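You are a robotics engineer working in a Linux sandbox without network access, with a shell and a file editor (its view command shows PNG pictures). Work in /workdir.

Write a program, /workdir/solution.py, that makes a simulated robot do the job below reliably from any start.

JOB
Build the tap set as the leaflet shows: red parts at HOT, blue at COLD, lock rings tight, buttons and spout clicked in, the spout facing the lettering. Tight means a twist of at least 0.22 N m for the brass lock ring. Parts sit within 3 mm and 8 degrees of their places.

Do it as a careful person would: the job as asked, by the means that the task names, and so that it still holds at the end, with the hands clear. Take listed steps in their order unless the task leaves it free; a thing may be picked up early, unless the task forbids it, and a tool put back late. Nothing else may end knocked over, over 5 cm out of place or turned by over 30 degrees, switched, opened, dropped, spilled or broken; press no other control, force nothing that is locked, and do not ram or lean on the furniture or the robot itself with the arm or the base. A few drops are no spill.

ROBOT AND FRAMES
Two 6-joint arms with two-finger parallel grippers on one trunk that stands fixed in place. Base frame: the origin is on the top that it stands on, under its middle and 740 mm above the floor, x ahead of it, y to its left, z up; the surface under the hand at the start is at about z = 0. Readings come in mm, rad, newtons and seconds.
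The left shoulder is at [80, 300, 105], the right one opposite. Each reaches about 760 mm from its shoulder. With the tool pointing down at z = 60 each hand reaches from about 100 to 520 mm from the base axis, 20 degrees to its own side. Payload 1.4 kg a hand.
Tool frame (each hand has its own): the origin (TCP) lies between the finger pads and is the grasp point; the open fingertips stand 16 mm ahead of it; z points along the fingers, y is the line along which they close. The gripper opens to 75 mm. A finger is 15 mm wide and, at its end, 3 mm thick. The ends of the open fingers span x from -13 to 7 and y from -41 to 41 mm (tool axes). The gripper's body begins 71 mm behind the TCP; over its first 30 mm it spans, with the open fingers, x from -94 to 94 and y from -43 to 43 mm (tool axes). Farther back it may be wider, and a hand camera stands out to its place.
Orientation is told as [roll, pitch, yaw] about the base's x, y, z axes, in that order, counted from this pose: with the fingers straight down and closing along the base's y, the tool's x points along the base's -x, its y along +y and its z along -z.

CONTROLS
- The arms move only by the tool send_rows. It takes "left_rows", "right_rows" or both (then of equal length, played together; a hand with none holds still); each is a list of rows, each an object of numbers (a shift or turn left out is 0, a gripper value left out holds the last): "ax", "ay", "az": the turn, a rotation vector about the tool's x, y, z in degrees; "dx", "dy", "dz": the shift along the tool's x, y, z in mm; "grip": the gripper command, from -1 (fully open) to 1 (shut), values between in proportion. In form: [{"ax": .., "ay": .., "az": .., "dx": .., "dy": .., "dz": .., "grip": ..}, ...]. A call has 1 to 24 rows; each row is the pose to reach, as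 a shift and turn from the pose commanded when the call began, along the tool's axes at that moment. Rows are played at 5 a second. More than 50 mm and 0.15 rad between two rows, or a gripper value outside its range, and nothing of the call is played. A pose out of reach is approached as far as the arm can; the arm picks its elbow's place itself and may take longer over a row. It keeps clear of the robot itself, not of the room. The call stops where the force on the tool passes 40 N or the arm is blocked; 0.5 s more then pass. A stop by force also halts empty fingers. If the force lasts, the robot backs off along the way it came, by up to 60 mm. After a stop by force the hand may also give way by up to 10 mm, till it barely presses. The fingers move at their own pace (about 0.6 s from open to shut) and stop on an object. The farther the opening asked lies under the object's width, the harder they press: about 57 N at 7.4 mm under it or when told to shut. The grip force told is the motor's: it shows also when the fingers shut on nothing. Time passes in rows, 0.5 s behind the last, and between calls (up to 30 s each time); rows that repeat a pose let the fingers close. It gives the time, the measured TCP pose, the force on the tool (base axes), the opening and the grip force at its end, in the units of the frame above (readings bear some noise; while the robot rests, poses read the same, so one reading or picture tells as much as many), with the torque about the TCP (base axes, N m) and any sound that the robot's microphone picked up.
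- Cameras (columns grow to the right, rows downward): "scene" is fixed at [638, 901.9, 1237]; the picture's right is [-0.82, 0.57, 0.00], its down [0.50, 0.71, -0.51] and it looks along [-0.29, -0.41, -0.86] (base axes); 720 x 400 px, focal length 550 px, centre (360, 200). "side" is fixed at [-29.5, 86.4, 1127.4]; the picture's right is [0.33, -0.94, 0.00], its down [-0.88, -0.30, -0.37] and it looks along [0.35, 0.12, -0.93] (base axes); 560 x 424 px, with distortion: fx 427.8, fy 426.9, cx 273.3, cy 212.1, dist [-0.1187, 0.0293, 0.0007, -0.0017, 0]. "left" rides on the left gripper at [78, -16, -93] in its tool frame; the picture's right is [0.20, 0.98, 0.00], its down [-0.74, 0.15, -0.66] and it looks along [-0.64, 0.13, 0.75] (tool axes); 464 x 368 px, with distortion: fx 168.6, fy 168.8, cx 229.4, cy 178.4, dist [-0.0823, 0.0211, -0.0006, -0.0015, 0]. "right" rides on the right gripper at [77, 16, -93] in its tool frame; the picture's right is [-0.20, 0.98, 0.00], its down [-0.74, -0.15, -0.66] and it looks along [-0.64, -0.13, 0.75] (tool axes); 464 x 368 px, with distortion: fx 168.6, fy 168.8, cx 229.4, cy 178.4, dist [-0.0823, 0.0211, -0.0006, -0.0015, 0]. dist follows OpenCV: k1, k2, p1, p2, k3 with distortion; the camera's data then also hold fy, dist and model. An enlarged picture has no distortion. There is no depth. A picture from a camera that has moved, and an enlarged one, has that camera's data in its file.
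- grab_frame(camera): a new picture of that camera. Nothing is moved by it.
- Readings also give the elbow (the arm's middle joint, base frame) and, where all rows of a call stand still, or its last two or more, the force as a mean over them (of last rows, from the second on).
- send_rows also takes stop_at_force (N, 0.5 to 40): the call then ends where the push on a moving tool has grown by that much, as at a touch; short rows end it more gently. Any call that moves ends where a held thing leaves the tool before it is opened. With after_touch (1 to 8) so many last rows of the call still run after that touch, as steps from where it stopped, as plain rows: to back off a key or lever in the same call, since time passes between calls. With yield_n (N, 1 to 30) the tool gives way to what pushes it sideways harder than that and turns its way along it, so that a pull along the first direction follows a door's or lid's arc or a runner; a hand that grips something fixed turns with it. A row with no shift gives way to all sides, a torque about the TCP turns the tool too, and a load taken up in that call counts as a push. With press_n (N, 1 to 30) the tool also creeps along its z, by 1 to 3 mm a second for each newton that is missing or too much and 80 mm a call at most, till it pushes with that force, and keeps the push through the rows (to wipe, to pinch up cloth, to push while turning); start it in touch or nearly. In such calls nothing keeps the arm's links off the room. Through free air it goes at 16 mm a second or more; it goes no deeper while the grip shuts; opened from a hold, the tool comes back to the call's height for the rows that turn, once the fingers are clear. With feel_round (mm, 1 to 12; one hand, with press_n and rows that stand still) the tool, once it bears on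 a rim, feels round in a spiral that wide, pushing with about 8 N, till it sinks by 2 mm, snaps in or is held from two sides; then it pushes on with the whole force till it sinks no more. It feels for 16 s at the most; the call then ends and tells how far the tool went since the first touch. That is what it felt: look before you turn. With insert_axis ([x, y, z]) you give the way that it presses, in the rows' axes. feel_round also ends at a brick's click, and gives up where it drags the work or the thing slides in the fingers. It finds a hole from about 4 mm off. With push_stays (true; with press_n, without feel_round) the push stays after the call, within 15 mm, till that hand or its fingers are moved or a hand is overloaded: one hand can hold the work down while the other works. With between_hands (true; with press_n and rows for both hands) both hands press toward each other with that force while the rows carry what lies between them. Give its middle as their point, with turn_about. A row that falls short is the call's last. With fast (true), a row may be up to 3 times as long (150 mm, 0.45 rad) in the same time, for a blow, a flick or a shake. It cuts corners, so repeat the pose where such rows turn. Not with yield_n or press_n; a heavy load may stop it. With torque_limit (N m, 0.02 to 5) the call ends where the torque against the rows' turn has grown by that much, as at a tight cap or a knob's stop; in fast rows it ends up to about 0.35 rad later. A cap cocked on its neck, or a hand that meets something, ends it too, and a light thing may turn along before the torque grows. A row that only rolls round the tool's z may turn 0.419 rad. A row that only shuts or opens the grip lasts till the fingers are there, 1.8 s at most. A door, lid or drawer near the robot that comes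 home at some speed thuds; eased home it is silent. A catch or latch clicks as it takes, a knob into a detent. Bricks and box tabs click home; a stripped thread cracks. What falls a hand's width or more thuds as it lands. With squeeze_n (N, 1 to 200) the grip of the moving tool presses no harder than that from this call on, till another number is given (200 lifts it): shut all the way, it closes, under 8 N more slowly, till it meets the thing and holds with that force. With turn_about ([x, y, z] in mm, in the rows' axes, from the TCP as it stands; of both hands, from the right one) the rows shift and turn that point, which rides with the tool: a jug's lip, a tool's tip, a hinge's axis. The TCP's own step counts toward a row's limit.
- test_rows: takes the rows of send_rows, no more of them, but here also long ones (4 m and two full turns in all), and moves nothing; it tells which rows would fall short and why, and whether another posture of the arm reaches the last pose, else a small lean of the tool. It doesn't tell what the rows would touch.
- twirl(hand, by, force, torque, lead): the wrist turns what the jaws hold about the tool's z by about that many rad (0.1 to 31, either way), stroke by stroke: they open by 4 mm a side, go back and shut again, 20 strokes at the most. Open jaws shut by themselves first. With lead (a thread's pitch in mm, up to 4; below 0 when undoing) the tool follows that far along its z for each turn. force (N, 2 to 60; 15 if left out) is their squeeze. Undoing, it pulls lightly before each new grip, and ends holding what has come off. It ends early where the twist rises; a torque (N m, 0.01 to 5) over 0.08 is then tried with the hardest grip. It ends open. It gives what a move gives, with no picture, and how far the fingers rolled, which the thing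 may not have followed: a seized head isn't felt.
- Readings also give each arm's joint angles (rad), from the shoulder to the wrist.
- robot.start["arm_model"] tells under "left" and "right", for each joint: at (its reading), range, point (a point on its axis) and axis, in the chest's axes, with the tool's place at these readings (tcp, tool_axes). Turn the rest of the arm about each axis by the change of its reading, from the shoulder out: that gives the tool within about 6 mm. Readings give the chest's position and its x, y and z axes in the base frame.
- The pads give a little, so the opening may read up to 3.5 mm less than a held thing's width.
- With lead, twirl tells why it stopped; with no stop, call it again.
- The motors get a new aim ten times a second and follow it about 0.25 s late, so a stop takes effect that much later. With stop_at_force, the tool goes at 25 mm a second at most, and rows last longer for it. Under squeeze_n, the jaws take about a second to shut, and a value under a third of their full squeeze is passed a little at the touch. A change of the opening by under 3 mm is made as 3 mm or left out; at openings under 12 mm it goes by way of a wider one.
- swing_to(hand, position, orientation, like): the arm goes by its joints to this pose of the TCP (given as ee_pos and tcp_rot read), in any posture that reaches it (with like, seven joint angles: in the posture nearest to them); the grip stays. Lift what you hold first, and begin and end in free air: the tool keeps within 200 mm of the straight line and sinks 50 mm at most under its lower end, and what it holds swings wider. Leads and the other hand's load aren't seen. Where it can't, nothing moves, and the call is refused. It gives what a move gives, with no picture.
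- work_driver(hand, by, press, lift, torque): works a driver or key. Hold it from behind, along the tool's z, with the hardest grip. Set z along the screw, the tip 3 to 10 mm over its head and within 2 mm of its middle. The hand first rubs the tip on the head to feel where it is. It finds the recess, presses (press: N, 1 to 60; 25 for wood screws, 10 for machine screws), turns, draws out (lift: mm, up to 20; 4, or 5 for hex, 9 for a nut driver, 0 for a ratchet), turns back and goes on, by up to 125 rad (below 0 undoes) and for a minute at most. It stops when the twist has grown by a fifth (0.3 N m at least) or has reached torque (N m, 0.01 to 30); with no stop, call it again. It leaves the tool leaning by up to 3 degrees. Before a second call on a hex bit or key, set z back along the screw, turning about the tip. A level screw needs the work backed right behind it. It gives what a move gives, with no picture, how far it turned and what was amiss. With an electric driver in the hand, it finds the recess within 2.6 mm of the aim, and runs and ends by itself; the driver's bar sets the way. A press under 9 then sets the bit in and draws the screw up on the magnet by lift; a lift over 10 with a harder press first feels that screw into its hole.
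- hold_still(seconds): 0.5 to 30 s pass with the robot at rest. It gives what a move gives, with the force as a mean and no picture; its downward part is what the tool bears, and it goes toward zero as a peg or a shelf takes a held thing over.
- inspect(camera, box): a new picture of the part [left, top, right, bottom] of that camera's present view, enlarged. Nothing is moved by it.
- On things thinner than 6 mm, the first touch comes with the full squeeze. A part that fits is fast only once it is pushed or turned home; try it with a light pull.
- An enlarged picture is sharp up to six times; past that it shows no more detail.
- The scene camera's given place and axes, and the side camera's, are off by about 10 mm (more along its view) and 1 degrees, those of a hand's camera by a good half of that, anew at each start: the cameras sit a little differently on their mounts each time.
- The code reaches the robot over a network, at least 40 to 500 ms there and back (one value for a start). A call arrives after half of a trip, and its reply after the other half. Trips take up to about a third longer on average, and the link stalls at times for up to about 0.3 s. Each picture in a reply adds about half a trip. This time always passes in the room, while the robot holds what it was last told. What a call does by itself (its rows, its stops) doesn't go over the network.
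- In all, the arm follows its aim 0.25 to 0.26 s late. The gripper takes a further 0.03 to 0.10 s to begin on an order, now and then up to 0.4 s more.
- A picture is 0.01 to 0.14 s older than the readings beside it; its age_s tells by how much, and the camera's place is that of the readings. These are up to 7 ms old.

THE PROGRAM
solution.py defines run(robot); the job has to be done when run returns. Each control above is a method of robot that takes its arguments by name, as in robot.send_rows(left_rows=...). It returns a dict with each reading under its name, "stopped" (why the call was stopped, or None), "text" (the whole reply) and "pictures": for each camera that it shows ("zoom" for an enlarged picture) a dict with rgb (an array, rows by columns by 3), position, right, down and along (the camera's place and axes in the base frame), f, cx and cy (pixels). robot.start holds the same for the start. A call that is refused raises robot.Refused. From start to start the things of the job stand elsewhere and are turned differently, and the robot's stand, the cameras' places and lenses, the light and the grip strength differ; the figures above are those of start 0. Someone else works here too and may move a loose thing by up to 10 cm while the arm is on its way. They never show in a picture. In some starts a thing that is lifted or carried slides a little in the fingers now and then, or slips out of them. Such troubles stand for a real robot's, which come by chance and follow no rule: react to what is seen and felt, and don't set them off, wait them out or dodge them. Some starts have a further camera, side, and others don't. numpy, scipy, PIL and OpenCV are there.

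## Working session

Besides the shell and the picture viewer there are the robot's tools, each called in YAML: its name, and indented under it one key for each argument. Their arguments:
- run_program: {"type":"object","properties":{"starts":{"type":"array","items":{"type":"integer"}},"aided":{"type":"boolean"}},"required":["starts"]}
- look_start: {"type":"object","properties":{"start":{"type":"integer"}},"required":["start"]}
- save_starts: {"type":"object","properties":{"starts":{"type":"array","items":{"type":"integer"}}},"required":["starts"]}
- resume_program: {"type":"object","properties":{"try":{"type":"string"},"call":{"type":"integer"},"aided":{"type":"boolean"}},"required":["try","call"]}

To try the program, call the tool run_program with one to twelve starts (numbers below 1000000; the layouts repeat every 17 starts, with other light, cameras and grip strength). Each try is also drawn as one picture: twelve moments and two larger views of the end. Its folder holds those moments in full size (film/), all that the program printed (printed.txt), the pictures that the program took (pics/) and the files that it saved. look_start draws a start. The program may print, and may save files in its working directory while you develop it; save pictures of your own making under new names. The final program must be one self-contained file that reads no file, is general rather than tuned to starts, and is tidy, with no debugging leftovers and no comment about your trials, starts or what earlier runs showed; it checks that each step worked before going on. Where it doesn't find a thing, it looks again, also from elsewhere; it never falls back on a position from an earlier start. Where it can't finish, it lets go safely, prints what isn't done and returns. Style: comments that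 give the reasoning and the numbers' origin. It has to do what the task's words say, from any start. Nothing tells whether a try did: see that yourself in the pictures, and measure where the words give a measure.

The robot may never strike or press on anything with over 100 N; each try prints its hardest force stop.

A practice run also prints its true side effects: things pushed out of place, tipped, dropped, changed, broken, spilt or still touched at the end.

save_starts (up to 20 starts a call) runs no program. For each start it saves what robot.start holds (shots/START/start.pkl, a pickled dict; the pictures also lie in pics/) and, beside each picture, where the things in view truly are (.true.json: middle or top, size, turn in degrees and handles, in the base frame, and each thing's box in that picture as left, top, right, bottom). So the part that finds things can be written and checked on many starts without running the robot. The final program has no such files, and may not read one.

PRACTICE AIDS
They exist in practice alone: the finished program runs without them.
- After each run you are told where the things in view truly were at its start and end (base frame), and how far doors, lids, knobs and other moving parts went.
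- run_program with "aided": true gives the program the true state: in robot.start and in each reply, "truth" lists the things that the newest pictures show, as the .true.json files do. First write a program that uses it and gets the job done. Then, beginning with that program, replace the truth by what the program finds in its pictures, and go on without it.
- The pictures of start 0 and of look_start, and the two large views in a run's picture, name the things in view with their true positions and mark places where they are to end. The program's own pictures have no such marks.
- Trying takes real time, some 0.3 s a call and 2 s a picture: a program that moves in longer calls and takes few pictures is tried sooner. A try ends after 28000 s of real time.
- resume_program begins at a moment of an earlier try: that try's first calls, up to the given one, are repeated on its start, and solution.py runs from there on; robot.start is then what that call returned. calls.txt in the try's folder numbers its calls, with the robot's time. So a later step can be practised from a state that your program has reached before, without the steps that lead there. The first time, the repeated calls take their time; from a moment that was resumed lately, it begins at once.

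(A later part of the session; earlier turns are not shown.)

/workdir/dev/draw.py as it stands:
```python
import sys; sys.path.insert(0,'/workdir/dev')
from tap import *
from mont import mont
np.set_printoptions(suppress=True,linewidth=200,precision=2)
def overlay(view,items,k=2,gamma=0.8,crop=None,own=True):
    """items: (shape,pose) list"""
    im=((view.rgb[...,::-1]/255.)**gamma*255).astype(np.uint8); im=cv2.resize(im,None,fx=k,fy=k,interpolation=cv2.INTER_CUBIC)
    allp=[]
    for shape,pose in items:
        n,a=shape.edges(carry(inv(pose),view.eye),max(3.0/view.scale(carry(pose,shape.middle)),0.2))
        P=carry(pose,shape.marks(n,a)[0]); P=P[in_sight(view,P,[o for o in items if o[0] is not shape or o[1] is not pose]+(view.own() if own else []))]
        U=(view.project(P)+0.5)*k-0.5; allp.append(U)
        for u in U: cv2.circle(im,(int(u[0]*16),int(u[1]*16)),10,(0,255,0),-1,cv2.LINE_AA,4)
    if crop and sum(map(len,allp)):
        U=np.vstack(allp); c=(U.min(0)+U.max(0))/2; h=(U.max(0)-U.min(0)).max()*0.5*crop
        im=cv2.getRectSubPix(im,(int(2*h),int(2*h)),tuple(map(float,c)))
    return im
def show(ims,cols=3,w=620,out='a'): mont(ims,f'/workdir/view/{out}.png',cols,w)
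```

```bash
cd /workdir && cat src/e_room.py src/g_bench.py
```

```text
# ----------------------------------------------------------------------------------------------
# Room to move
# ----------------------------------------------------------------------------------------------

@functools.lru_cache(64)
def cloud(shape, spacing):
    return shape.scatter(int(shape.areas.sum() / spacing ** 2))[0]


def dense(shape, pose):
    return carry(pose, cloud(shape, 1.2 if shape.radius < 180 else 2.5))


@functools.lru_cache(64)
def hand_cloud(opening):
    """Points on the hand, densest at the fingertips, which come nearest to things."""
    corners = prism(HULL, DARK).skins[0][0][1:-1]
    rails = [np.linspace(a, b, n).reshape(-1, 3) for a, b, n in zip(corners[:-1], corners[1:], (2, 12, 7, 2))]
    tip = np.linspace(corners[-2:, :2].reshape(-1, 3), corners[-2:, :1:-1].reshape(-1, 3), 2).reshape(-1, 3)
    finger = np.vstack([*rails, tip, corners.mean(axis=1)]) + [0, opening / 2, 0]
    # The bulky parts count 4 mm larger than they are, since they are farther from what the camera measures.
    bulk = [shape.middle + (shape.high - shape.low + 8) / 2 * grid((1, 0.5), (1, 0.5), (1, 1)) for shape in (BODY, CAMERA, WRIST)]
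    return np.vstack([finger, finger * [1, -1, 1], *bulk])


class Heights:
    """The height of whatever stands at each place, for keeping clear of it."""

    CELL, CORNER, SIZE = 2.0, np.array([-300.0, -1100.0]), (650, 1100)

    def __init__(self, things, below=np.inf):
        self.maps = {0: np.zeros(self.SIZE, np.float32)}
        for shape, pose in things:
            points = dense(shape, pose)
            points = points[points[:, 2] < below]
            np.maximum.at(self.maps[0], self.cells(points), points[:, 2].astype(np.float32))

    def cells(self, points):
        index = np.clip(((points[..., :2] - self.CORNER) / self.CELL).astype(int), 0, np.subtract(self.SIZE, 1))
        return index[..., 0], index[..., 1]

    def at(self, points, margin):
        """The greatest height within this margin of each point."""
        if margin not in self.maps:
            disc = cv2.getStructuringElement(cv2.MORPH_ELLIPSE, (2 * int(margin / self.CELL) + 1,) * 2)
            self.maps[margin] = cv2.dilate(self.maps[0], disc)
        return self.maps[margin][self.cells(points)]

    def distances(self, points):
        """How far each point is, along the table, from the nearest thing."""
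        return self.CELL * cv2.distanceTransform((self.maps[0] == 0).astype(np.uint8), cv2.DIST_L2, 5)[self.cells(points)]

    def clearance(self, poses, points, margin):
        """For each pose, how far the lowest of the points stays over what is within the margin."""
        placed = carry(poses, points)
        return np.min(placed[..., 2] - self.at(placed, margin), axis=-1)

    def shows(self, eyes, points):
        """Whether nothing stands between each eye and each point."""
        ways = unit(eyes[..., None, :] - points)
        return np.all([self.at(p, 2) <= p[..., 2] + 2 for p in (points + ways * d for d in (8, 16, 28, 42, 60, 80, 110, 150))], axis=0)


class Undercut:
    """Heights for fingertips that may reach under the deck's plate, which begins 39 mm over the table."""

    def __init__(self, heights, things):
        self.high, self.low = heights, Heights(things, 37)

    def at(self, points, margin):
        return np.where(points[..., 2] < 33, self.low.at(points, margin), self.high.at(points, margin))


class Cover:
    """What the known things hide in a view, in cells of 0.01 rad, with a rim of one cell for their errors."""

    def __init__(self, view, things):
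        self.view, self.cell = view, view.focal[0] / 100
        self.depth = np.full((view.size[::-1] / self.cell).astype(int) + 1, 1e4, np.float32)
        points = np.vstack([dense(*thing) for thing in things])
        pixels = view.project(points)
        seen = view.inside(pixels, 0)
        np.minimum.at(self.depth, self.cells(pixels[seen]), norm(points[seen] - view.eye, axis=1).astype(np.float32))
        self.depth = cv2.erode(self.depth, np.ones((3, 3)))

    def cells(self, pixels):
        index = (np.clip(pixels, 0, self.view.size - 1) / self.cell).astype(int)
        return index[..., 1], index[..., 0]

    def shows(self, points, pixels):
        return self.view.inside(pixels) & (norm(points - self.view.eye, axis=-1) < self.depth[self.cells(pixels)] + 12)


def arm_depths(arm, poses, heights):
    """For each pose of the hand, how deep the arm's links (35 mm in radius) reach into what stands below them."""
    bones = arm.bones(poses)
    return np.max(heights.at(bones, 36) + 35 - bones[..., 2], axis=-1)


def plan_route(arm, goal, heights, points):
    """True poses from where the arm is to the goal that keep these points (tool axes) and the arm well clear."""
    def depths(poses, margin):
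        return np.maximum(-heights.clearance(poses, points, margin), arm_depths(arm, poses, heights))

    ends = np.array([arm.pose, goal])
    a, b = joints = arm.joints(ends)
    folded = arm.joints(arm.around(0, 200, 270, 35))
    shares = np.r_[0:1:6j, 1.08:1.92:13j, 2:3:6j]
    refused = []
    for boldness in (1, 2, 3):
        # Two waypoints: each end drawn some way toward a high, folded posture, and a little at random.
        draws = RANDOM.random((160, 2, 8))
        draws[0, :, :2] = 0
        vias = joints + draws[..., :1] * (folded - joints) * [0, 1, 1, 1, 0.7, 0]
        vias += boldness * draws[..., 1:2] * (draws[..., 2:] - 0.5) * [20, 30, 30, 30, 20, 0]
        vias[1:] = np.clip(vias[1:], *(arm.limits + [8, -8]).T)
        knots = np.concatenate([np.tile(a, (len(vias), 1, 1)), vias, np.tile(b, (len(vias), 1, 1))], axis=1)
        poses = arm.chain(np.maximum(1 - np.abs(shares[:, None] - np.arange(4)), 0) @ knots)[0]
        lengths = norm(np.diff(carry(poses, [(0, 0, 0), (0, 0, -150)]), axis=1), axis=-1).mean(axis=-1)
        # The arm trails and cuts corners by up to 20 mm, and a part not yet seen may stand 76 mm high.
        lack = (np.maximum(depths(poses, 6) + 10, 0) + 0.15 * np.maximum(depths(poses, 24) + 10, 0) + 0.5 * np.maximum(5 - arm.room(poses), 0)
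                + 0.03 * np.maximum(86 - lowest(poses, points), 0))
        costs = np.sum(lengths * (1 + (lack[:, 1:] + lack[:, :-1]) / 2), axis=1)
        ways = [np.concatenate([arm.joint_way(A, B) for A, B in zip(best[:-1], best[1:])]) for best in arm.chain(knots[np.argsort(costs)[:5]])[0]]
        ways = [way for way in ways if depths(way, 6).max() < max(depths(ends, 6).max() + 3, 0)]
        for way in ways:
            if arm.allows(way):
                return way
        refused += ways
    if refused:      # the robot then leaves out only what it must
        return refused[0]
    raise Trouble('the %s arm finds no free way' % arm.name)
# ----------------------------------------------------------------------------------------------
# What is known of the table, and the choice of grips
# ----------------------------------------------------------------------------------------------

POLE = (lathe([(0, 0), (50, 0), (50, 30), (38, 30), (38, 70), (0, 70)], DARK)
        + lathe([(0, 0), (24, 0), (24, 530), (0, 530)], DARK).moved(shift(z=55) @ turn('y', -18)))
FOOT = block(-38, 38, -102, 102, 0, 4, DARK) + lathe([(0, 4), (38, 4), (38, 150), (0, 150)], DARK)
HOVER, LIFT = 45.0, 35.0      # mm: where a part is looked at before the grip, and how far it is raised after it


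def tightness(arm, tools, opening=40.0):
    """The cost of being near the end of the arm's range."""
    room = arm.room(tools, opening)
    return np.where(room > 0.5, np.maximum(15 - room, 0) + 30 * np.maximum(5 - room, 0), np.inf)


def seat_opening(kind):
    """How wide the fingers open to let a part go on its seat. The spout then leans over by some 7 mm."""
    return 55.0 if kind is SPOUT else opening_for(kind.grips.widths.max())


def raised(arm, tools):
    """The poses after lifting: straight up, and also back where the arm is at full stretch."""
    up = shift(z=LIFT) @ tools
    return np.where((arm.room(up) > 3)[..., None, None], up, up @ shift(z=-30))


def backed(arm, tools, distance):
    """The poses after drawing the open fingers off a part: along themselves, or more upward where the arm would
    fold up too far. That is by 40 degrees at most, the slope of a finger's back, which else would hook the spout."""
    slopes = np.multiply.outer([0, 1], np.clip(np.degrees(np.arctan2(tools[..., 2, 0], -tools[..., 2, 2])), -40, 40))
    along, upward = arm.room(tools @ turn('y', -slopes) @ shift(z=-HOVER) @ turn('y', slopes))
    slope = np.where((along < 12) & (upward > along + 2), slopes[1], 0)
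    return tools @ turn('y', -slope) @ shift(z=-np.multiply.outer(distance, np.ones_like(slope))) @ turn('y', slope)


class Bench:
    def __init__(self, robot):
        self.link = Link(robot)
        self.arms = [Arm(self.link, name) for name in ('left', 'right')]
        self.main = self.deck = None      # the arm nearer to the deck fits all parts; the other passes it the far ones
        self.things, self.hot_side = [], 0
        self.busy = None           # the arm at work and the part that it deals with
        self.failed_grips = []     # (arm, pose of the tool)
        self.lost = []             # things that are no longer where they were, but may still be near there

    def other(self, arm):
        return self.arms[arm is self.arms[0]]

    def choose(self, main):
        self.main = main
        for arm in self.arms:
            self.other(arm).neighbour = arm.skeleton(self.parked(arm))

    def standing(self, without=None):
        """All that stands on the table, as (shape, pose)."""
        loads = [arm.load for arm in self.arms]
        found = [(POLE, np.eye(4))] + [(FOOT, shift(*arm.base[:2])) for arm in self.arms]
        found += [(thing.shape, thing.pose) for thing in self.things if thing is not without and thing not in loads]
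        return found + [(DECK, self.deck)] * (self.deck is not None)

    def parked(self, arm):
        """Where an arm waits. The main arm swings outward, so the other can get at parts close to its foot."""
        return arm.around(95, 340, 260, 30) if arm is self.main else arm.around(0, 190, 260, 30)

    def within_reach(self, points):
        """The part of the table that is searched: round the main arm, and up to the other arm's foot."""
        near = [norm(points[..., :2] - arm.base[:2], axis=-1) < 660 for arm in self.arms]
        return (near[0] | near[1]) & (points[..., 0] > -45) & (points[..., 1] * self.main.side > -345) & (points[..., 1] * self.main.side < 790)

    def heights(self, arm, without=None):
        """What this arm has to keep clear of; that includes the other arm, parked."""
        other = self.other(arm)
        hand = self.parked(other)
        body = other.limbs(hand) + [(shape, hand) for shape in (fingers(75), BODY, CAMERA, WRIST)]
        return Heights(self.standing(without) + body + [(thing.shape, thing.pose) for thing in self.lost])

    @staticmethod
    def pose_costs(arm, tools, openings, heights, backs=(0,)):
        """A cost for each pose of the tool, about in degrees of lean, which also has to be free when the fingers
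        are drawn off by the given distances. It is infinite where the pose cannot be taken and rises steeply
        before that, so that a plan still works if the part sits a little differently in the fingers."""
        costs = angle(tools[:, :3, 2], -UP) + 0.15 * np.abs(arm.joints(tools)[:, 5])      # little roll of the wrist
        openings = np.broadcast_to(openings, len(tools))
        for back, opening in itertools.product(backs, np.unique(openings)):
            left = np.flatnonzero(np.isfinite(costs) & (openings == opening))
            for part in np.array_split(left, len(left) // 1000 + 1):
                poses = backed(arm, tools[part], back) if back else tools[part]
                costs[part] += tightness(arm, poses, opening) / (3 if back else 1) + np.where(arm_depths(arm, poses, heights) < 0, 0, np.inf)
                fine = np.isfinite(costs[part])
                points = carry(poses[fine], hand_cloud(opening))
                depths = [np.max(heights.at(points, margin) - points[..., 2], axis=-1) for margin in (0, 2, 6, 14)]
                nearness = [60, 8, 3, 1] @ np.clip(np.add(depths, [[0.8], [0.8], [2.5], [0]]), 0, 10)
                costs[part[fine]] += np.where(depths[0] < 1.5, nearness, np.inf)
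        return costs

    def grip_costs(self, arm, kind, poses, numbers, heights):
        """The cost of taking a part that lies in each of these poses by the grip of that number."""
        tools = poses @ kind.grips.before[numbers]
        costs, steep = np.full(len(tools), np.inf), angle(tools[:, :3, 2], -UP) < 61
        tools, numbers = tools[steep], numbers[steep]
        far = np.maximum(norm(tools[:, :2, 3] - arm.base[:2], axis=1) - 520, 0)      # friction spoils fine moves out there
        costs[steep] = (kind.grips.costs[numbers] + 0.4 * far + tightness(arm, raised(arm, tools)) / 3
                        + self.pose_costs(arm, tools, kind.grips.openings[numbers], heights, (0, HOVER / 2, HOVER)))
        return costs

    def best_grips(self, arm, thing, extra=0.0):
        """The numbers of a thing's grips that this arm can make where the thing is now, and their costs, best
        first. They are tried in the order of their own costs (plus the extra ones) till there are enough."""
        grips, heights = thing.kind.grips, self.heights(arm, thing)
        tools, extra = thing.pose @ grips.before, np.broadcast_to(extra, len(grips.costs))
        least = grips.costs + extra + angle(tools[:, :3, 2], -UP)
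        costs = np.full(len(least), np.inf)
        for part in np.array_split(np.argsort(least), len(least) // 2000 + 1):
            if np.sum(costs < least[part[0]] + 25) > 500 and norm(thing.middle[:2] - arm.base[:2]) > 160:
                break
            costs[part] = extra[part] + self.grip_costs(arm, thing.kind, thing.pose, part, heights)
        order = np.flatnonzero(np.isfinite(costs))
        costs[order] += self.penalties(arm, tools[order])
        order = order[np.argsort(costs[order])]
        return order, costs[order]

    def penalties(self, arm, tools):
        """What these poses of the tool cost more for being like those in which a grip has failed."""
        total = np.zeros(len(tools))
        for failed in [tool for owner, tool in self.failed_grips if owner is arm and len(tools)]:
            apart = gap(failed, tools)
            total += 80 * np.exp(-(norm(apart[:, :3], axis=1) / 20) ** 2 - (norm(apart[:, 3:], axis=1) / 30) ** 2)
        return total

    def seat_costs(self, kind, y, grips, heights):
        """For each grip and each turn of the part on its seat, the cost of fitting it. The spout is turned
        home afterwards, which costs the more the farther it has to go."""
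        tools = (self.deck @ shift(y=y) @ kind.turns @ grips[:, None]).reshape(-1, 4, 4)
        costs = tightness(self.main, shift(z=kind.over) @ tools) / 2
        left = np.isfinite(costs)
        costs[left] += self.pose_costs(self.main, shift(z=kind.home) @ tools[left], seat_opening(kind), heights, (0, 25))
        return costs.reshape(len(grips), -1) + (kind is SPOUT) * 0.1 * np.abs(heading(kind.turns[:, :, 0]))

    def direct_grip(self, thing, y):
        """The cost and the number of the best grip with which the main arm can both take a part and fit it."""
        numbers, costs = self.best_grips(self.main, thing)
        heights, best = self.heights(self.main, thing), (np.inf, None)
        for first in range(0, min(len(numbers), 2400), 60):
            if costs[first] > best[0] - 10:
                break
            chosen = numbers[first:first + 60]
            totals = costs[first:first + 60] + 0.7 * self.seat_costs(thing.kind, y, thing.kind.grips.after[chosen], heights).min(axis=1)
            if totals.min() < best[0]:
                best = totals.min(), chosen[totals.argmin()]
        return best

    def fitting_grips(self, thing, y):
        """The numbers of some good grips with which a part could be taken off the table and fitted, and the
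        costs of fitting it with them."""
        grips = thing.kind.grips
        steep = np.any([angle((rest @ grips.after)[:, :3, 2], -UP) < 55 for rest in thing.kind.rests[:1 + (thing.kind is SPOUT)]], axis=0)
        numbers = RANDOM.permutation(np.flatnonzero(steep & (grips.costs < 20)))[:800]
        costs = 0.7 * self.seat_costs(thing.kind, y, grips.after[numbers], self.heights(self.main, thing)).min(axis=1)
        best = np.argsort(costs)[:min(150, np.isfinite(costs).sum())]
        return numbers[best], costs[best]

    def free_places(self, thing, heights, count=8000):
        """Random poses in which a part could rest on the table, clear of other things and of the arms' feet."""
        kind = thing.kind
        places = shift(RANDOM.uniform(130, 600, count), self.main.side * RANDOM.uniform(-250, 650, count))
        poses = places @ turn('z', RANDOM.uniform(0, 360, count)) @ np.array(kind.rests)[RANDOM.integers(len(kind.rests), size=count)]
        outline = carry(poses, cloud(kind.shape, kind.shape.radius / 3))
        spans = [norm(places[:, :2, 3] - arm.base[:2], axis=1) for arm in self.arms]
        return poses[(heights.at(outline, 24).max(axis=-1) == 0) & (np.min(spans, axis=0) > 250)]

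    def prospects(self, thing, poses, numbers, costs):
        """What it would still cost to fit a part from each of these poses, going by twelve of its fitting grips.
        Where none of them can be made, at least being upright and near the main arm counts."""
        away = norm(poses[:, :2, 3] - self.main.base[:2], axis=1)
        least = 400 + 3 * angle(poses[:, :3, 2], UP) * (thing.kind is not SPOUT) + 0.5 * np.abs(away - 330)
        heights = self.heights(self.main, thing)
        for picks in RANDOM.integers(len(numbers), size=(12, len(poses))) if len(numbers) else ():
            least = np.minimum(least, costs[picks] + self.grip_costs(self.main, thing.kind, poses, numbers[picks], heights))
        return least

    def resting_place(self, arm, thing, grips, costs, poses, prospects):
        """The best of these poses for the arm to set a part down in, with one of these grips: the cost of it
        all, the index of the grip and the pose."""
        heights = self.heights(arm, thing)
        places, picks = RANDOM.integers(len(poses), size=30000), RANDOM.integers(len(grips), size=30000)
        tools = poses[places] @ grips[picks]
        totals = costs[picks] + prospects[places] + np.where(tools[:, 2, 2] < -0.45, tightness(arm, shift(z=LIFT) @ tools) / 2, np.inf)
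        best = np.argsort(totals + 0.7 * angle(tools[:, :3, 2], -UP))[:3000]
        totals = totals[best] + 0.7 * self.pose_costs(arm, tools[best], opening_for(thing.kind.grips.widths.max()), heights, (0, HOVER))
        return totals.min(), picks[best[totals.argmin()]], poses[places[best[totals.argmin()]]]

    def better_place(self, thing, y):
        """The best way to fit a part by setting it down elsewhere first: the cost of it all, the arm that moves
        it, the number of its grip and the part's new pose."""
        poses = self.free_places(thing, self.heights(self.main, thing))
        prospects = self.prospects(thing, poses, *self.fitting_grips(thing, y))
        best = np.inf, None, None, None
        for arm in self.arms:
            numbers, costs = (values[:500] for values in self.best_grips(arm, thing))
            if len(numbers):
                total, k, pose = self.resting_place(arm, thing, thing.kind.grips.after[numbers], costs, poses, prospects)
                if total < best[0]:
                    best = total, arm, numbers[k], pose
        return best

    def way_up(self, thing, y):
        """The best way to right a part that has toppled, given as better_place gives it. The hand takes it leaning
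        one way and sets it down leaning the other. The table leaves room for some 42 degrees each way, so a part
        that is upside down is first laid on its side, or is let go a little over the table."""
        kind, count, best = thing.kind, 24000, (np.inf, None, None, None)
        places = self.free_places(thing, self.heights(self.main, thing))[:, :2, 3]
        tilt, askew = angle(thing.pose[:3, 2], UP), 3 * angle(kind.grips.after[:, :3, 2], -UP)
        opening = opening_for(kind.grips.widths.max())
        for arm in self.arms:
            numbers, costs = (values[:300] for values in self.best_grips(arm, thing, askew))
            if not len(numbers):
                continue
            picks, tilts = RANDOM.integers(len(numbers), size=count), np.clip(tilt - RANDOM.uniform(-5, 120, count), 0, tilt)
            grips = kind.grips.after[numbers[picks]]
            spots = shift(*places[RANDOM.integers(len(places), size=count)].T) @ turn('z', RANDOM.uniform(0, 360, count))
            # The line along which the fingers close stays level, and the part turns about it.
            poses = kind.grounded(spots @ turn('x', tilts) @ turn('z', 180 * RANDOM.integers(2, size=count) - heading(grips[:, :3, 1])))
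            rests, drops = kind.falls[tilts.astype(int)], np.maximum(1.5 - lowest(poses @ grips, hand_cloud(opening)), 0)
            poses = shift(z=drops) @ poses
            totals = (costs - askew[numbers])[picks] + 3 * rests + 1.5 * np.abs(tilts - rests) + np.where(drops < 35, 4 * drops, np.inf)
            totals += tightness(arm, poses @ grips) + tightness(arm, shift(z=LIFT) @ poses @ grips) / 2
            left = np.argsort(totals)[:2500]
            totals = totals[left] + 0.7 * self.pose_costs(arm, poses[left] @ grips[left], opening, self.heights(arm, thing), (0, HOVER))
            # The main hand should be able to take it again from the side of its top.
            again = spots[left] @ shift(z=30) @ turn('x', np.minimum(rests[left], 42))
            totals += np.min([self.pose_costs(self.main, again @ turn('z', spin) @ DOWN, opening, self.heights(self.main, thing)).clip(0, 150)
                              for spin in (90, -90)], axis=0)
            if totals.min() < best[0]:
                best = totals.min(), arm, numbers[picks[left[totals.argmin()]]], poses[left[totals.argmin()]]
        return best

    def slides(self, thing, radius, room):
        """The ways in which a part can be slid over the table to where it is less hemmed in: for each the frame
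        with x along it, its length, and a cost for what still hems the part in then."""
        directions, lengths = np.reshape(list(itertools.product(range(0, 360, 10), (15, 30, 45))), (-1, 2)).T
        frames = shift(*thing.middle[:2]) @ turn('z', directions)
        ways = (frames[:, None] @ shift(np.outer(lengths, np.linspace(0, 1, 6))))[..., :3, 3]
        from_foot = np.min([norm(ways[..., :2] - arm.base[:2], axis=-1) for arm in self.arms], axis=0)
        # A part is easily taken 40 mm from other things and 150 mm from an arm's foot.
        costs = 3 * np.maximum(40 + radius - room.high.distances(ways), 0) + 2 * np.maximum(150 - from_foot, 0)
        gaps = room.low.distances(ways) - radius
        good = (gaps.min(axis=1) >= min(gaps[0, 0], 4)) & (costs[:, -1] < costs[0, 0] - 15) & self.within_reach(ways[:, -1])
        return frames[good], lengths[good], costs[good, -1]

    def best_push(self, thing, count=12000):
        """The best way to slide a squat part out with a fingertip: the cost, the arm, the opening, the tool's
        pose behind the part, its way and the part's. It is pushed with one pad of the open hand, with the back of the shut
        fingers, or with the narrow sides of both as with a fork. The hand may tilt any way that makes room."""
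        points, best = dense(thing.shape, thing.pose), (np.inf,)
        radius, height = norm((points - thing.middle)[:, :2], axis=1).max(), points[:, 2].max()
        room = Undercut(self.heights(self.main, thing), self.standing(thing))
        frames, lengths, rest = self.slides(thing, radius, room)
        if height > 45 or thing.kind is SPOUT or not len(frames):      # a taller part would topple, and one on the deck would fall
            return best
        # The opening, the place on the fingers that pushes, and the hand's heading from the push's.
        wide = {min(round(2 * radius + extra), 75) for extra in (12, 35, 60)}
        modes = [(round(radius), 7.5, 0, 180)] + [(max(w, 0), 0, side * w / 2, side * 90) for w in (-4, *wide) for side in (1, -1)]
        openings, x, y, facings = np.array(modes)[RANDOM.integers(len(modes), size=count)].T
        picks, (aside, ahead) = RANDOM.integers(len(frames), size=count), RANDOM.uniform([-35, -25], [35, 35], (count, 2)).T
        slack = 3 + height * np.tan(np.radians(np.maximum(ahead + 9 * (openings == 0), 0)))      # a finger's back slopes by 9 degrees
        tools = frames[picks] @ shift(-radius - slack) @ turn('x', aside) @ turn('y', ahead) @ turn('z', facings) @ DOWN @ shift(-x, -y, 4 - TIP)
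        raises = np.zeros(count)
        for opening in np.unique(openings):
            raises[openings == opening] = 1.5 - lowest(tools[openings == opening], hand_cloud(opening))
        tools, slides = shift(z=raises) @ tools, frames[picks, :3, 0] * lengths[picks, None]
        ways = slides + frames[picks, :3, 0] * slack[:, None]
        low = np.flatnonzero(raises < 8)      # pushed any higher, a button tips over
        for arm in self.arms:
            room.high = self.heights(arm, thing)
            costs = rest[picks[low]] + 0.7 * self.pose_costs(arm, tools[low], openings[low], room, (0, 9, HOVER / 2, HOVER))
            left = np.argsort(costs)[:300]
            costs, left = costs[left], low[left]
            for share, backs in ((0.5, (0,)), (1, (0, HOVER / 2, HOVER))):
                costs += 0.3 * self.pose_costs(arm, shift(*share * ways[left].T) @ tools[left], openings[left], room, backs)
            costs += self.penalties(arm, tools[left])
            if costs.min() < best[0]:
                k = left[costs.argmin()]
                best = costs.min(), arm, openings[k], tools[k], ways[k], slides[k]
        return best
```

```bash
cd /workdir && grep -E "FOUND|REFUSED|NO LOOK|STEP|^ *[0-9]+ grip" runs/052_start49/log.txt | awk '$1<=560' | cut -c1-260; awk '$1>=530 && $1<=548' runs/052_start49/moves.txt | cut -c1-260 | head -30; cat dev/devlog.py
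```

```text
  66 REFUSED plan_route 18 right hand would fall short: row 15, 16, 17, 18 (row 15: joint 6 at its end (1 is at the shoulder); short by 10.0 mm and 2.845 rad; another posture of the arm reaches the last pose)
  66 REFUSED plan_route 18 right hand would fall short: row 15, 16, 17, 18 (row 15: joint 6 at its end (1 is at the shoulder); short by 10.0 mm and 2.827 rad; another posture of the arm reaches the last pose)
  66 REFUSED plan_route 18 right hand would fall short: row 15, 16, 17, 18 (row 15: joint 6 at its end (1 is at the shoulder); short by 11.0 mm and 2.845 rad; another posture of the arm reaches the last pose)
  66 REFUSED plan_route 18 right hand would fall short: row 14, 15, 16, 17, 18 (row 14: joint 6 at its end (1 is at the shoulder); short by 8.0 mm and 2.932 rad; another posture of the arm reaches the last pose)
  66 REFUSED plan_route 18 right hand would fall short: row 15, 16, 17, 18 (row 15: joint 6 at its end (1 is at the shoulder); short by 9.0 mm and 2.845 rad; another posture of the arm reaches the last pose)
  66 REFUSED plan_route 18 right hand would fall short: row 15, 16, 17, 18 (row 15: joint 6 at its end (1 is at the shoulder); short by 10.0 mm and 2.845 rad; another posture of the arm reaches the last pose)
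  66 REFUSED plan_route 19 right hand would fall short: row 15, 16, 17, 18, 19 (row 15: joint 6 at its end (1 is at the shoulder); short by 9.0 mm and 2.915 rad; another posture of the arm reaches the last pose)
  66 REFUSED plan_route 19 right hand would fall short: row 14, 15, 16, 17, 18, 19 (row 14: joint 6 at its end (1 is at the shoulder); short by 10.0 mm and 2.95 rad; another posture of the arm reaches the last pose)
  66 REFUSED plan_route 19 right hand would fall short: row 15, 16, 17, 18, 19 (row 15: joint 6 at its end (1 is at the shoulder); short by 10.0 mm and 2.967 rad; another posture of the arm reaches the last pose)
  66 REFUSED plan_route 18 right hand would fall short: row 14, 15, 16, 17, 18 (row 14: joint 6 at its end (1 is at the shoulder); short by 7.0 mm and 2.967 rad; another posture of the arm reaches the last pose)
  66 REFUSED plan_route 18 right hand would fall short: row 15, 16, 17, 18 (row 15: joint 6 at its end (1 is at the shoulder); short by 10.0 mm and 2.845 rad; another posture of the arm reaches the last pose)
  66 REFUSED plan_route 18 right hand would fall short: row 14, 15, 16, 17, 18 (row 14: joint 6 at its end (1 is at the shoulder); short by 9.0 mm and 3.019 rad; another posture of the arm reaches the last pose)
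  66 REFUSED plan_route 18 right hand would fall short: row 15, 16, 17, 18 (row 15: joint 6 at its end (1 is at the shoulder); short by 10.0 mm and 2.845 rad; another posture of the arm reaches the last pose)
  66 REFUSED plan_route 18 right hand would fall short: row 14, 15, 16, 17, 18 (row 14: joint 6 at its end (1 is at the shoulder); short by 8.0 mm and 3.072 rad; another posture of the arm reaches the last pose)
  66 REFUSED plan_route 19 right hand would fall short: row 15, 16, 17, 18, 19 (row 15: joint 6 at its end (1 is at the shoulder); short by 8.0 mm and 2.932 rad; another posture of the arm reaches the last pose)
  80 REFUSED plan_route 15 right hand would fall short: row 14, 15 (row 14: joint 6 at its end (1 is at the shoulder); short by 5.0 mm and 2.443 rad; another posture of the arm reaches the last pose)
  80 REFUSED plan_route 15 right hand would fall short: row 14, 15 (row 14: joint 6 at its end (1 is at the shoulder); short by 5.0 mm and 2.426 rad; another posture of the arm reaches the last pose)
  80 REFUSED plan_route 16 right hand would fall short: row 15, 16 (row 15: joint 6 at its end (1 is at the shoulder); short by 5.0 mm and 2.426 rad; another posture of the arm reaches the last pose)
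  80 REFUSED plan_route 16 right hand would fall short: row 15, 16 (row 15: joint 6 at its end (1 is at the shoulder); short by 6.0 mm and 2.409 rad; another posture of the arm reaches the last pose)
  80 REFUSED plan_route 15 right hand would fall short: row 15 (row 15: joint 6 at its end (1 is at the shoulder); short by 12.0 mm and 2.321 rad; another posture of the arm reaches the last pose)
  80 REFUSED plan_route 15 right hand would fall short: row 14, 15 (row 14: joint 6 at its end (1 is at the shoulder); short by 5.0 mm and 2.443 rad; another posture of the arm reaches the last pose)
  80 REFUSED plan_route 15 right hand would fall short: row 15 (row 15: joint 6 at its end (1 is at the shoulder); short by 6.0 mm and 2.339 rad; another posture of the arm reaches the last pose)
  80 REFUSED plan_route 16 right hand would fall short: row 15, 16 (row 15: joint 6 at its end (1 is at the shoulder); short by 4.0 mm and 2.409 rad; another posture of the arm reaches the last pose)
  80 REFUSED plan_route 16 right hand would fall short: row 15, 16 (row 15: joint 6 at its end (1 is at the shoulder); short by 5.0 mm and 2.356 rad; another posture of the arm reaches the last pose)
  80 REFUSED plan_route 16 right hand would fall short: row 14, 15, 16 (row 14: joint 6 at its end (1 is at the shoulder); short by 6.0 mm and 2.531 rad; another posture of the arm reaches the last pose)
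  80 REFUSED plan_route 15 right hand would fall short: row 14, 15 (row 14: joint 6 at its end (1 is at the shoulder); short by 5.0 mm and 2.443 rad; another posture of the arm reaches the last pose)
  80 REFUSED plan_route 16 right hand would fall short: row 15, 16 (row 15: joint 6 at its end (1 is at the shoulder); short by 5.0 mm and 2.461 rad; another posture of the arm reaches the last pose)
  80 REFUSED plan_route 15 right hand would fall short: row 14, 15 (row 14: joint 6 at its end (1 is at the shoulder); short by 5.0 mm and 2.234 rad; another posture of the arm reaches the last pose)
  80 REFUSED plan_route 16 right hand would fall short: row 15, 16 (row 15: joint 6 at its end (1 is at the shoulder); short by 6.0 mm and 2.356 rad; another posture of the arm reaches the last pose)
  80 REFUSED plan_route 15 right hand would fall short: row 14, 15 (row 14: joint 6 at its end (1 is at the shoulder); short by 6.0 mm and 2.356 rad; another posture of the arm reaches the last pose)
 169 FOUND cross handle [  86.56 -626.71   11.4 ]
 169 FOUND bell cover [ 243.89 -558.22   19.42]
 180 FOUND block [195.97  33.86  14.69]
 180 FOUND red valve [215.78 205.27  38.1 ]
 180 FOUND lock ring [159.07 180.54   8.66]
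 180 FOUND collar [373.82  92.08   7.1 ]
 180 FOUND red button [ 120.56 -126.77    6.4 ]
 180 FOUND blue valve [   6.25 -123.67   38.1 ]
 180 FOUND blue button [ 157.92 -238.13    6.35]
 201 FOUND cross handle [ 319.8  -262.72   11.42]
 241 FOUND bell cover [ 217.54 -433.57   19.3 ]
 241 REFUSED plan_route 17 right hand would fall short: row 15 (row 15: joint 4 at its end (1 is at the shoulder); short by 31.0 mm and 4.992 rad; another posture of the arm reaches the last pose)
 241 REFUSED plan_route 16 right hand would fall short: row 15 (row 15: joint 4 at its end (1 is at the shoulder); short by 32.0 mm and 4.66 rad; another posture of the arm reaches the last pose)
 241 REFUSED plan_route 16 right hand would fall short: row 15 (row 15: joint 4 at its end (1 is at the shoulder); short by 31.0 mm and 4.625 rad; another posture of the arm reaches the last pose)
 241 REFUSED plan_route 15 right hand would fall short: row 14 (row 14: joint 4 at its end (1 is at the shoulder); short by 36.0 mm and 4.294 rad; another posture of the arm reaches the last pose)
 241 REFUSED plan_route 16 right hand would fall short: row 14 (row 14: joint 4 at its end (1 is at the shoulder); short by 27.0 mm and 4.625 rad; another posture of the arm reaches the last pose)
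 241 REFUSED plan_route 16 right hand would fall short: row 14 (row 14: joint 4 at its end (1 is at the shoulder); short by 28.0 mm and 4.677 rad; another posture of the arm reaches the last pose)
 241 REFUSED plan_route 17 right hand would fall short: row 15 (row 15: joint 4 at its end (1 is at the shoulder); short by 29.0 mm and 4.712 rad; another posture of the arm reaches the last pose)
 241 REFUSED plan_route 17 right hand would fall short: row 15 (row 15: joint 4 at its end (1 is at the shoulder); short by 36.0 mm and 4.608 rad; another posture of the arm reaches the last pose)
 241 REFUSED plan_route 15 right hand would fall short: row 14 (row 14: joint 4 at its end (1 is at the shoulder); short by 36.0 mm and 4.294 rad; another posture of the arm reaches the last pose)
 241 REFUSED plan_route 18 right hand would fall short: row 16 (row 16: joint 4 at its end (1 is at the shoulder); short by 30.0 mm and 4.747 rad; another posture of the arm reaches the last pose)
 241 REFUSED plan_route 16 right hand would fall short: row 14 (row 14: joint 4 at its end (1 is at the shoulder); short by 25.0 mm and 4.869 rad; another posture of the arm reaches the last pose)
 241 REFUSED plan_route 15 right hand would fall short: row 14 (row 14: joint 4 at its end (1 is at the shoulder); short by 36.0 mm and 4.294 rad; another posture of the arm reaches the last pose)
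 241 REFUSED plan_route 17 right hand would fall short: row 15 (row 15: joint 4 at its end (1 is at the shoulder); short by 29.0 mm and 4.817 rad; another posture of the arm reaches the last pose)
 241 REFUSED plan_route 16 right hand would fall short: row 14 (row 14: joint 4, 6 at its end (1 is at the shoulder); short by 27.0 mm and 3.892 rad; another posture of the arm reaches the last pose)
 241 REFUSED plan_route 19 right hand would fall short: row 16 (row 16: joint 4 at its end (1 is at the shoulder); short by 18.0 mm and 4.677 rad; another posture of the arm reaches the last pose)
 260 FOUND lock ring [-22.54 209.18   8.41]
 291 REFUSED plan_route 19 right hand would fall short: row 14 (row 14: joint 6 at its end (1 is at the shoulder); short by 19.0 mm and 3.997 rad; another posture of the arm reaches the last pose)
 291 REFUSED plan_route 20 right hand would fall short: row 15 (row 15: joint 6 at its end (1 is at the shoulder); short by 19.0 mm and 3.997 rad; another posture of the arm reaches the last pose)
 291 REFUSED plan_route 20 right hand would fall short: row 15 (row 15: joint 4 at its end (1 is at the shoulder); short by 18.0 mm and 4.189 rad; another posture of the arm reaches the last pose)
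 291 REFUSED plan_route 20 right hand would fall short: row 15 (row 15: joint 4 at its end (1 is at the shoulder); short by 17.0 mm and 4.241 rad; another posture of the arm reaches the last pose)
 291 REFUSED plan_route 19 right hand would fall short: row 14 (row 14: joint 4, 6 at its end (1 is at the shoulder); short by 19.0 mm and 4.014 rad; another posture of the arm reaches the last pose)
 291 REFUSED plan_route 19 right hand would fall short: row 14 (row 14: joint 6 at its end (1 is at the shoulder); short by 19.0 mm and 3.997 rad; another posture of the arm reaches the last pose)
 291 REFUSED plan_route 20 right hand would fall short: row 14 (row 14: joint 4, 6 at its end (1 is at the shoulder); short by 12.0 mm and 3.892 rad; another posture of the arm reaches the last pose)
 291 REFUSED plan_route 20 right hand would fall short: row 14 (row 14: joint 4 at its end (1 is at the shoulder); short by 16.0 mm and 4.416 rad; another posture of the arm reaches the last pose)
 291 REFUSED plan_route 20 right hand would fall short: row 15 (row 15: joint 4 at its end (1 is at the shoulder); short by 17.0 mm and 4.294 rad; another posture of the arm reaches the last pose)
 291 REFUSED plan_route 20 right hand would fall short: row 15 (row 15: joint 4, 6 at its end (1 is at the shoulder); short by 17.0 mm and 3.997 rad; another posture of the arm reaches the last pose)
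 291 REFUSED plan_route 20 right hand would fall short: row 14 (row 14: joint 4, 6 at its end (1 is at the shoulder); short by 12.0 mm and 4.154 rad; another posture of the arm reaches the last pose)
 291 REFUSED plan_route 19 right hand would fall short: row 14 (row 14: joint 6 at its end (1 is at the shoulder); short by 19.0 mm and 3.997 rad; another posture of the arm reaches the last pose)
 291 REFUSED plan_route 20 right hand would fall short: row 15 (row 15: joint 6 at its end (1 is at the shoulder); short by 17.0 mm and 4.067 rad; another posture of the arm reaches the last pose)
 291 REFUSED plan_route 20 right hand would fall short: row 15 (row 15: joint 6 at its end (1 is at the shoulder); short by 16.0 mm and 3.927 rad; another posture of the arm reaches the last pose)
 291 REFUSED plan_route 20 right hand would fall short: row 15 (row 15: joint 6 at its end (1 is at the shoulder); short by 14.0 mm and 3.84 rad; another posture of the arm reaches the last pose)
 336 REFUSED plan_route 16 left hand would fall short: row 15, 16 (row 15: joint 4 at its end (1 is at the shoulder); short by 9.0 mm and 4.119 rad; another posture of the arm reaches the last pose)
 336 REFUSED plan_route 16 left hand would fall short: row 14, 15, 16 (row 14: joint 4 at its end (1 is at the shoulder); short by 10.0 mm and 4.084 rad; another posture of the arm reaches the last pose)
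 336 REFUSED plan_route 17 left hand would fall short: row 15, 16, 17 (row 15: joint 4 at its end (1 is at the shoulder); short by 10.0 mm and 4.084 rad; another posture of the arm reaches the last pose)
 336 REFUSED plan_route 16 left hand would fall short: row 14, 15, 16 (row 14: joint 4 at its end (1 is at the shoulder); short by 11.0 mm and 4.136 rad; another posture of the arm reaches the last pose)
 336 REFUSED plan_route 17 left hand would fall short: row 15, 16, 17 (row 15: joint 4 at its end (1 is at the shoulder); short by 11.0 mm and 4.294 rad; another posture of the arm reaches the last pose)
 336 REFUSED plan_route 16 left hand would fall short: row 14, 15, 16 (row 14: joint 4 at its end (1 is at the shoulder); short by 10.0 mm and 4.084 rad; another posture of the arm reaches the last pose)
 336 REFUSED plan_route 17 left hand would fall short: row 15, 16, 17 (row 15: joint 4 at its end (1 is at the shoulder); short by 10.0 mm and 4.381 rad; another posture of the arm reaches the last pose)
 336 REFUSED plan_route 17 left hand would fall short: row 16, 17 (row 16: joint 4 at its end (1 is at the shoulder); short by 8.0 mm and 4.241 rad; another posture of the arm reaches the last pose)
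 336 REFUSED plan_route 17 left hand would fall short: row 15, 16, 17 (row 15: joint 4 at its end (1 is at the shoulder); short by 10.0 mm and 4.363 rad; another posture of the arm reaches the last pose)
 336 REFUSED plan_route 17 left hand would fall short: row 16, 17 (row 16: joint 4 at its end (1 is at the shoulder); short by 10.0 mm and 4.119 rad; another posture of the arm reaches the last pose)
 336 REFUSED plan_route 16 left hand would fall short: row 14, 15, 16 (row 14: joint 4 at its end (1 is at the shoulder); short by 10.0 mm and 4.084 rad; another posture of the arm reaches the last pose)
 336 REFUSED plan_route 16 left hand would fall short: row 14, 15, 16 (row 14: joint 4 at its end (1 is at the shoulder); short by 11.0 mm and 4.189 rad; another posture of the arm reaches the last pose)
 336 REFUSED plan_route 16 left hand would fall short: row 15, 16 (row 15: joint 4 at its end (1 is at the shoulder); short by 10.0 mm and 3.752 rad; another posture of the arm reaches the last pose)
 336 REFUSED plan_route 18 left hand would fall short: row 16, 17, 18 (row 16: joint 4 at its end (1 is at the shoulder); short by 13.0 mm and 4.416 rad; another posture of the arm reaches the last pose)
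 336 REFUSED plan_route 19 left hand would fall short: row 17, 18, 19 (row 17: joint 4 at its end (1 is at the shoulder); short by 11.0 mm and 4.032 rad; another posture of the arm reaches the last pose)
 391 STEP red valve 100.00
 391 grip left red valve [215.78 205.27  38.1 ] lean 6.79 opening 23
 448 grip right red valve [342.77 -32.74  38.01] lean 0.04 opening 23
 497 STEP blue valve -100.00
 497 grip right blue valve [   6.25 -123.67   38.1 ] lean 0.72 opening 23
 536 STEP lock ring 100.00
 536 grip right lock ring [159.07 180.54   8.66] lean 31.73 opening 52
 557 FOUND lock ring [374.63  87.92   8.27]
 530 r glide lower 3 at [ 237.1 -299.2  113.9] q [  1. -14. 105.  86.   1.   0.] cmd-read [-0.17  0.19 -0.12  0.14 -0.27 -0.17] F [0.5 0.8 0.6]
 531 r glide lower 3 at [ 237.2 -299.2  107. ] q [  1. -14. 106.  84.   0.  -0.] cmd-read [-0.05  0.21  0.17 -0.13 -0.15 -0.06] F [-0.2 -0.1  2.7]
 532 r glide lower 3 at [ 237.2 -299.2  106.9] q [  1. -14. 106.  84.   0.  -0.] cmd-read [-0.05  0.2   0.66 -0.64 -0.15 -0.06] F [ 1.4 -0.1  4.2]
 534 r glide let_go 2 at [ 237.1 -298.9  107.2] q [  1. -14. 106.  84.   0.  -0.] cmd-read [-0.15 -0.08 -0.02  0.04  0.    0.16] F [ 1.2  0.5 -0.3]
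 536 r glide let_go 4 at [ 235.8 -298.5  129.7] q [  1. -14. 101.  90.   0.   0.] cmd-read [-0.14  0.   -0.93  0.68 -0.02 -0.05] F [-0.8 -0.8 -2.2]
 546 r follow route 18 at [165.4 148.9  69.3] q [78. 22. 79. 43. -1. -2.] cmd-read [ 0.8   1.05  0.84 -1.2  -1.24  0.07] F [ 1.3 -4.5  2.6]
import sys,pickle,time,traceback,copy; sys.path.insert(0,'/workdir/dev')
import draw
from tap import *
KIND={'red valve':RED_VALVE,'blue valve':BLUE_VALVE,'silver bell cover':BELL,'gold cross handle':HANDLE,'gold spout collar':COLLAR,'brass lock ring':RING,'red button':RED_BUTTON,'blue button':BLUE_BUTTON,'silver spout':SPOUT,'valve block':BLOCK,'tap set leaflet':LEAFLET}
LOG=open('log.txt','w',buffering=1)
def fmt(v): return np.array2string(np.array(v,float),precision=2,suppress_small=True,max_line_width=300) if isinstance(v,np.ndarray) or isinstance(v,list) and v and not isinstance(v[0],str) else '%.2f'%v if isinstance(v,(float,np.floating)) else str(v)
def pack(v): return dict(rgb=v.rgb,f=v.focal[0],fy=v.focal[1],cx=v.centre[0],cy=v.centre[1],dist=v.dist,position=v.pose[:3,3],right=v.pose[:3,0],down=v.pose[:3,1],along=v.pose[:3,2],hand=v.hand,opening=v.opening,arm=v.arm.name)
class Dev:
    n=0
    def log(s,*v): print('%4.0f'%s.link.readings['clock'],*map(fmt,v),file=LOG)
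    def note(s,tag,thing,view,fit,*more):
        if tag=='map': return pickle.dump((s.deck,[(t.kind.name,t.pose) for t in s.things],[a.errors for a in s.arms]),open('found.pkl','wb'))
        Dev.n+=1; D=dict(tag=tag,deck=s.deck,things=[(t.kind.name,t.pose) for t in s.things])
        if fit is None:
            D.update(view=pack(thing),more=view if tag=='seed' else view and view[:1]); s.log('#%d'%Dev.n,tag,thing.arm.name,thing.eye.round(),'cpu %.0f'%time.process_time())
        else:
            ref=view.hand@view.arm.held if tag=='held' else thing.pose
            s.log('#%d'%Dev.n,tag,thing.kind.name,fit.quality,*more,fit.pose[:3,3].round() if tag=='try' else gap(ref,fit.pose),*([(inv(view.hand)@fit.pose)[:3,3]] if tag=='held' else []))
            D.update(view=pack(view),name=thing.kind.name,pose=fit.pose,guess=ref,q=fit.quality,more=more)
            cv2.imwrite(f'{Dev.n:03d}_{tag}.jpg',draw.overlay(view,[(thing.shape,fit.pose)],k=1)[::-1,::-1])
        pickle.dump(D,open(f'{Dev.n:03d}.pkl','wb'))
SEEN={}; ARMS=[]
_init=Arm.__init__
def init(self,*a): _init(self,*a); ARMS.append(self)
Arm.__init__=init
_call=Link.call
def call(self,control,**kw):
    r=_call(self,control,**kw)
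    for t in (r.get('truth') or []):
        L=SEEN.setdefault(t['name'],[]); c=np.array(t['centre']); two=t['name'] in ('silver bell cover','gold cross handle','brass lock ring')
        o=min(L,key=lambda o:norm(o[0]-c),default=None)
        if o is None or two and norm(o[0]-c)>30: L.append([c,t['yaw'],t['tilt'],self.readings['clock']]); continue
        if (norm(o[0]-c)>1.8 or abs(t['tilt']-o[2])>3) and not any(a.load and KIND[t['name']] is a.load.kind for a in ARMS) and c[2]<58+80*('leaflet' in t['name'] or 'spout' in t['name']):
            print('%4.0f'%self.readings['clock'],'MOVED',t['name'],o[0],'->',c,'yaw',o[1],t['yaw'],'tilt',t['tilt'],'since %.0f'%o[3],file=LOG)
        o[:]=c,t['yaw'],t['tilt'],self.readings['clock']
    if control=='test_rows' and 'fall short' in r['text']: print('%4.0f'%self.readings['clock'],'REFUSED',sys._getframe(2).f_code.co_name,len(list(kw.values())[0]),r['text'].replace('\n',' ')[:420],file=LOG)
    if control not in ('inspect','grab_frame','test_rows'):
        odd={k:v for k,v in r.items() if (not k.startswith(('left','right','chest','clock','text','pictures','truth','stopped in','hardest','stops so far')) or 'reach' in k) and v is not None}
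        if odd: print('%4.0f'%r.get('clock',0),'>>',control,str(odd)[:400],file=LOG)
    return r
Link.call=call
MOV=open('moves.txt','w',buffering=1)
_play=Arm.play
def play(self,goals,rest=0,**o):
    want=goals[-1]
    try: _play(self,goals,rest,**o)
    finally:
        R=self.link.readings
        print('%4.0f'%R['clock'],self.name[0],sys._getframe(2).f_code.co_name,sys._getframe(3).f_code.co_name,len(goals),'at',fmt(self.pose[:3,3].round(1)),'q',fmt(self.joints(self.read).round()),'cmd-read',fmt(self.joints(want)-self.joints(self.read)),'F',fmt(R[self.name+'_ft_force']),file=MOV)
Arm.play=play
def guarded(f):
    def g(robot):
        try: f(robot)
        except BaseException: traceback.print_exc(file=LOG); print('CRASH')
    return g

class Proxy:
    def __init__(s,robot,n): s.r=robot; s.start=pickle.load(open(f'/workdir/shots/{n}/start.pkl','rb'))
    def __getattr__(s,k): return getattr(s.r,k)
BY={k.name:k for k in KIND.values()}
def resumed(J,robot,run,number,held=None):
    """A job object as it stood at picture 'number' of an earlier run (held: number of the last 'held' picture)."""
    j=J(Proxy(robot,int(run.split('start')[1])))
    D=pickle.load(open(f'/workdir/runs/{run}/{number:03d}.pkl','rb')); F=pickle.load(open(f'/workdir/runs/{run}/found.pkl','rb'))
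    j.link.readings.update(robot.start); j.deck=D['deck']; j.choose(j.arms[int(j.deck[1,3]<0)]); j.hot_side=1
    for a,e in zip(j.arms,F[2]): a.set_errors(e); a.anchor()
    j.things=[Thing(BY[n],p) for n,p in D['things']]
    for t in j.things:
        g=gap(j.deck,t.pose); t.fitted=abs(g[0])<0.01 and min(abs(g[1]-y) for y in (-100,0,100))<0.01 and t.kind is not SPOUT
    if held:
        H=pickle.load(open(f'/workdir/runs/{run}/{held:03d}.pkl','rb')); a=j.arms[H['view']['arm']=='right']
        a.load=[t for t in j.things if t.kind.name==H['name'] and not t.fitted][0]; a.held=inv(H['view']['hand'])@H['pose']
    return j
def tr(j,name='silver spout'):
    r=j.link.call('grab_frame',camera='scene')
    return [(t['centre'],t['yaw'],t['tilt']) for t in r['truth'] if t['name']==name]
```

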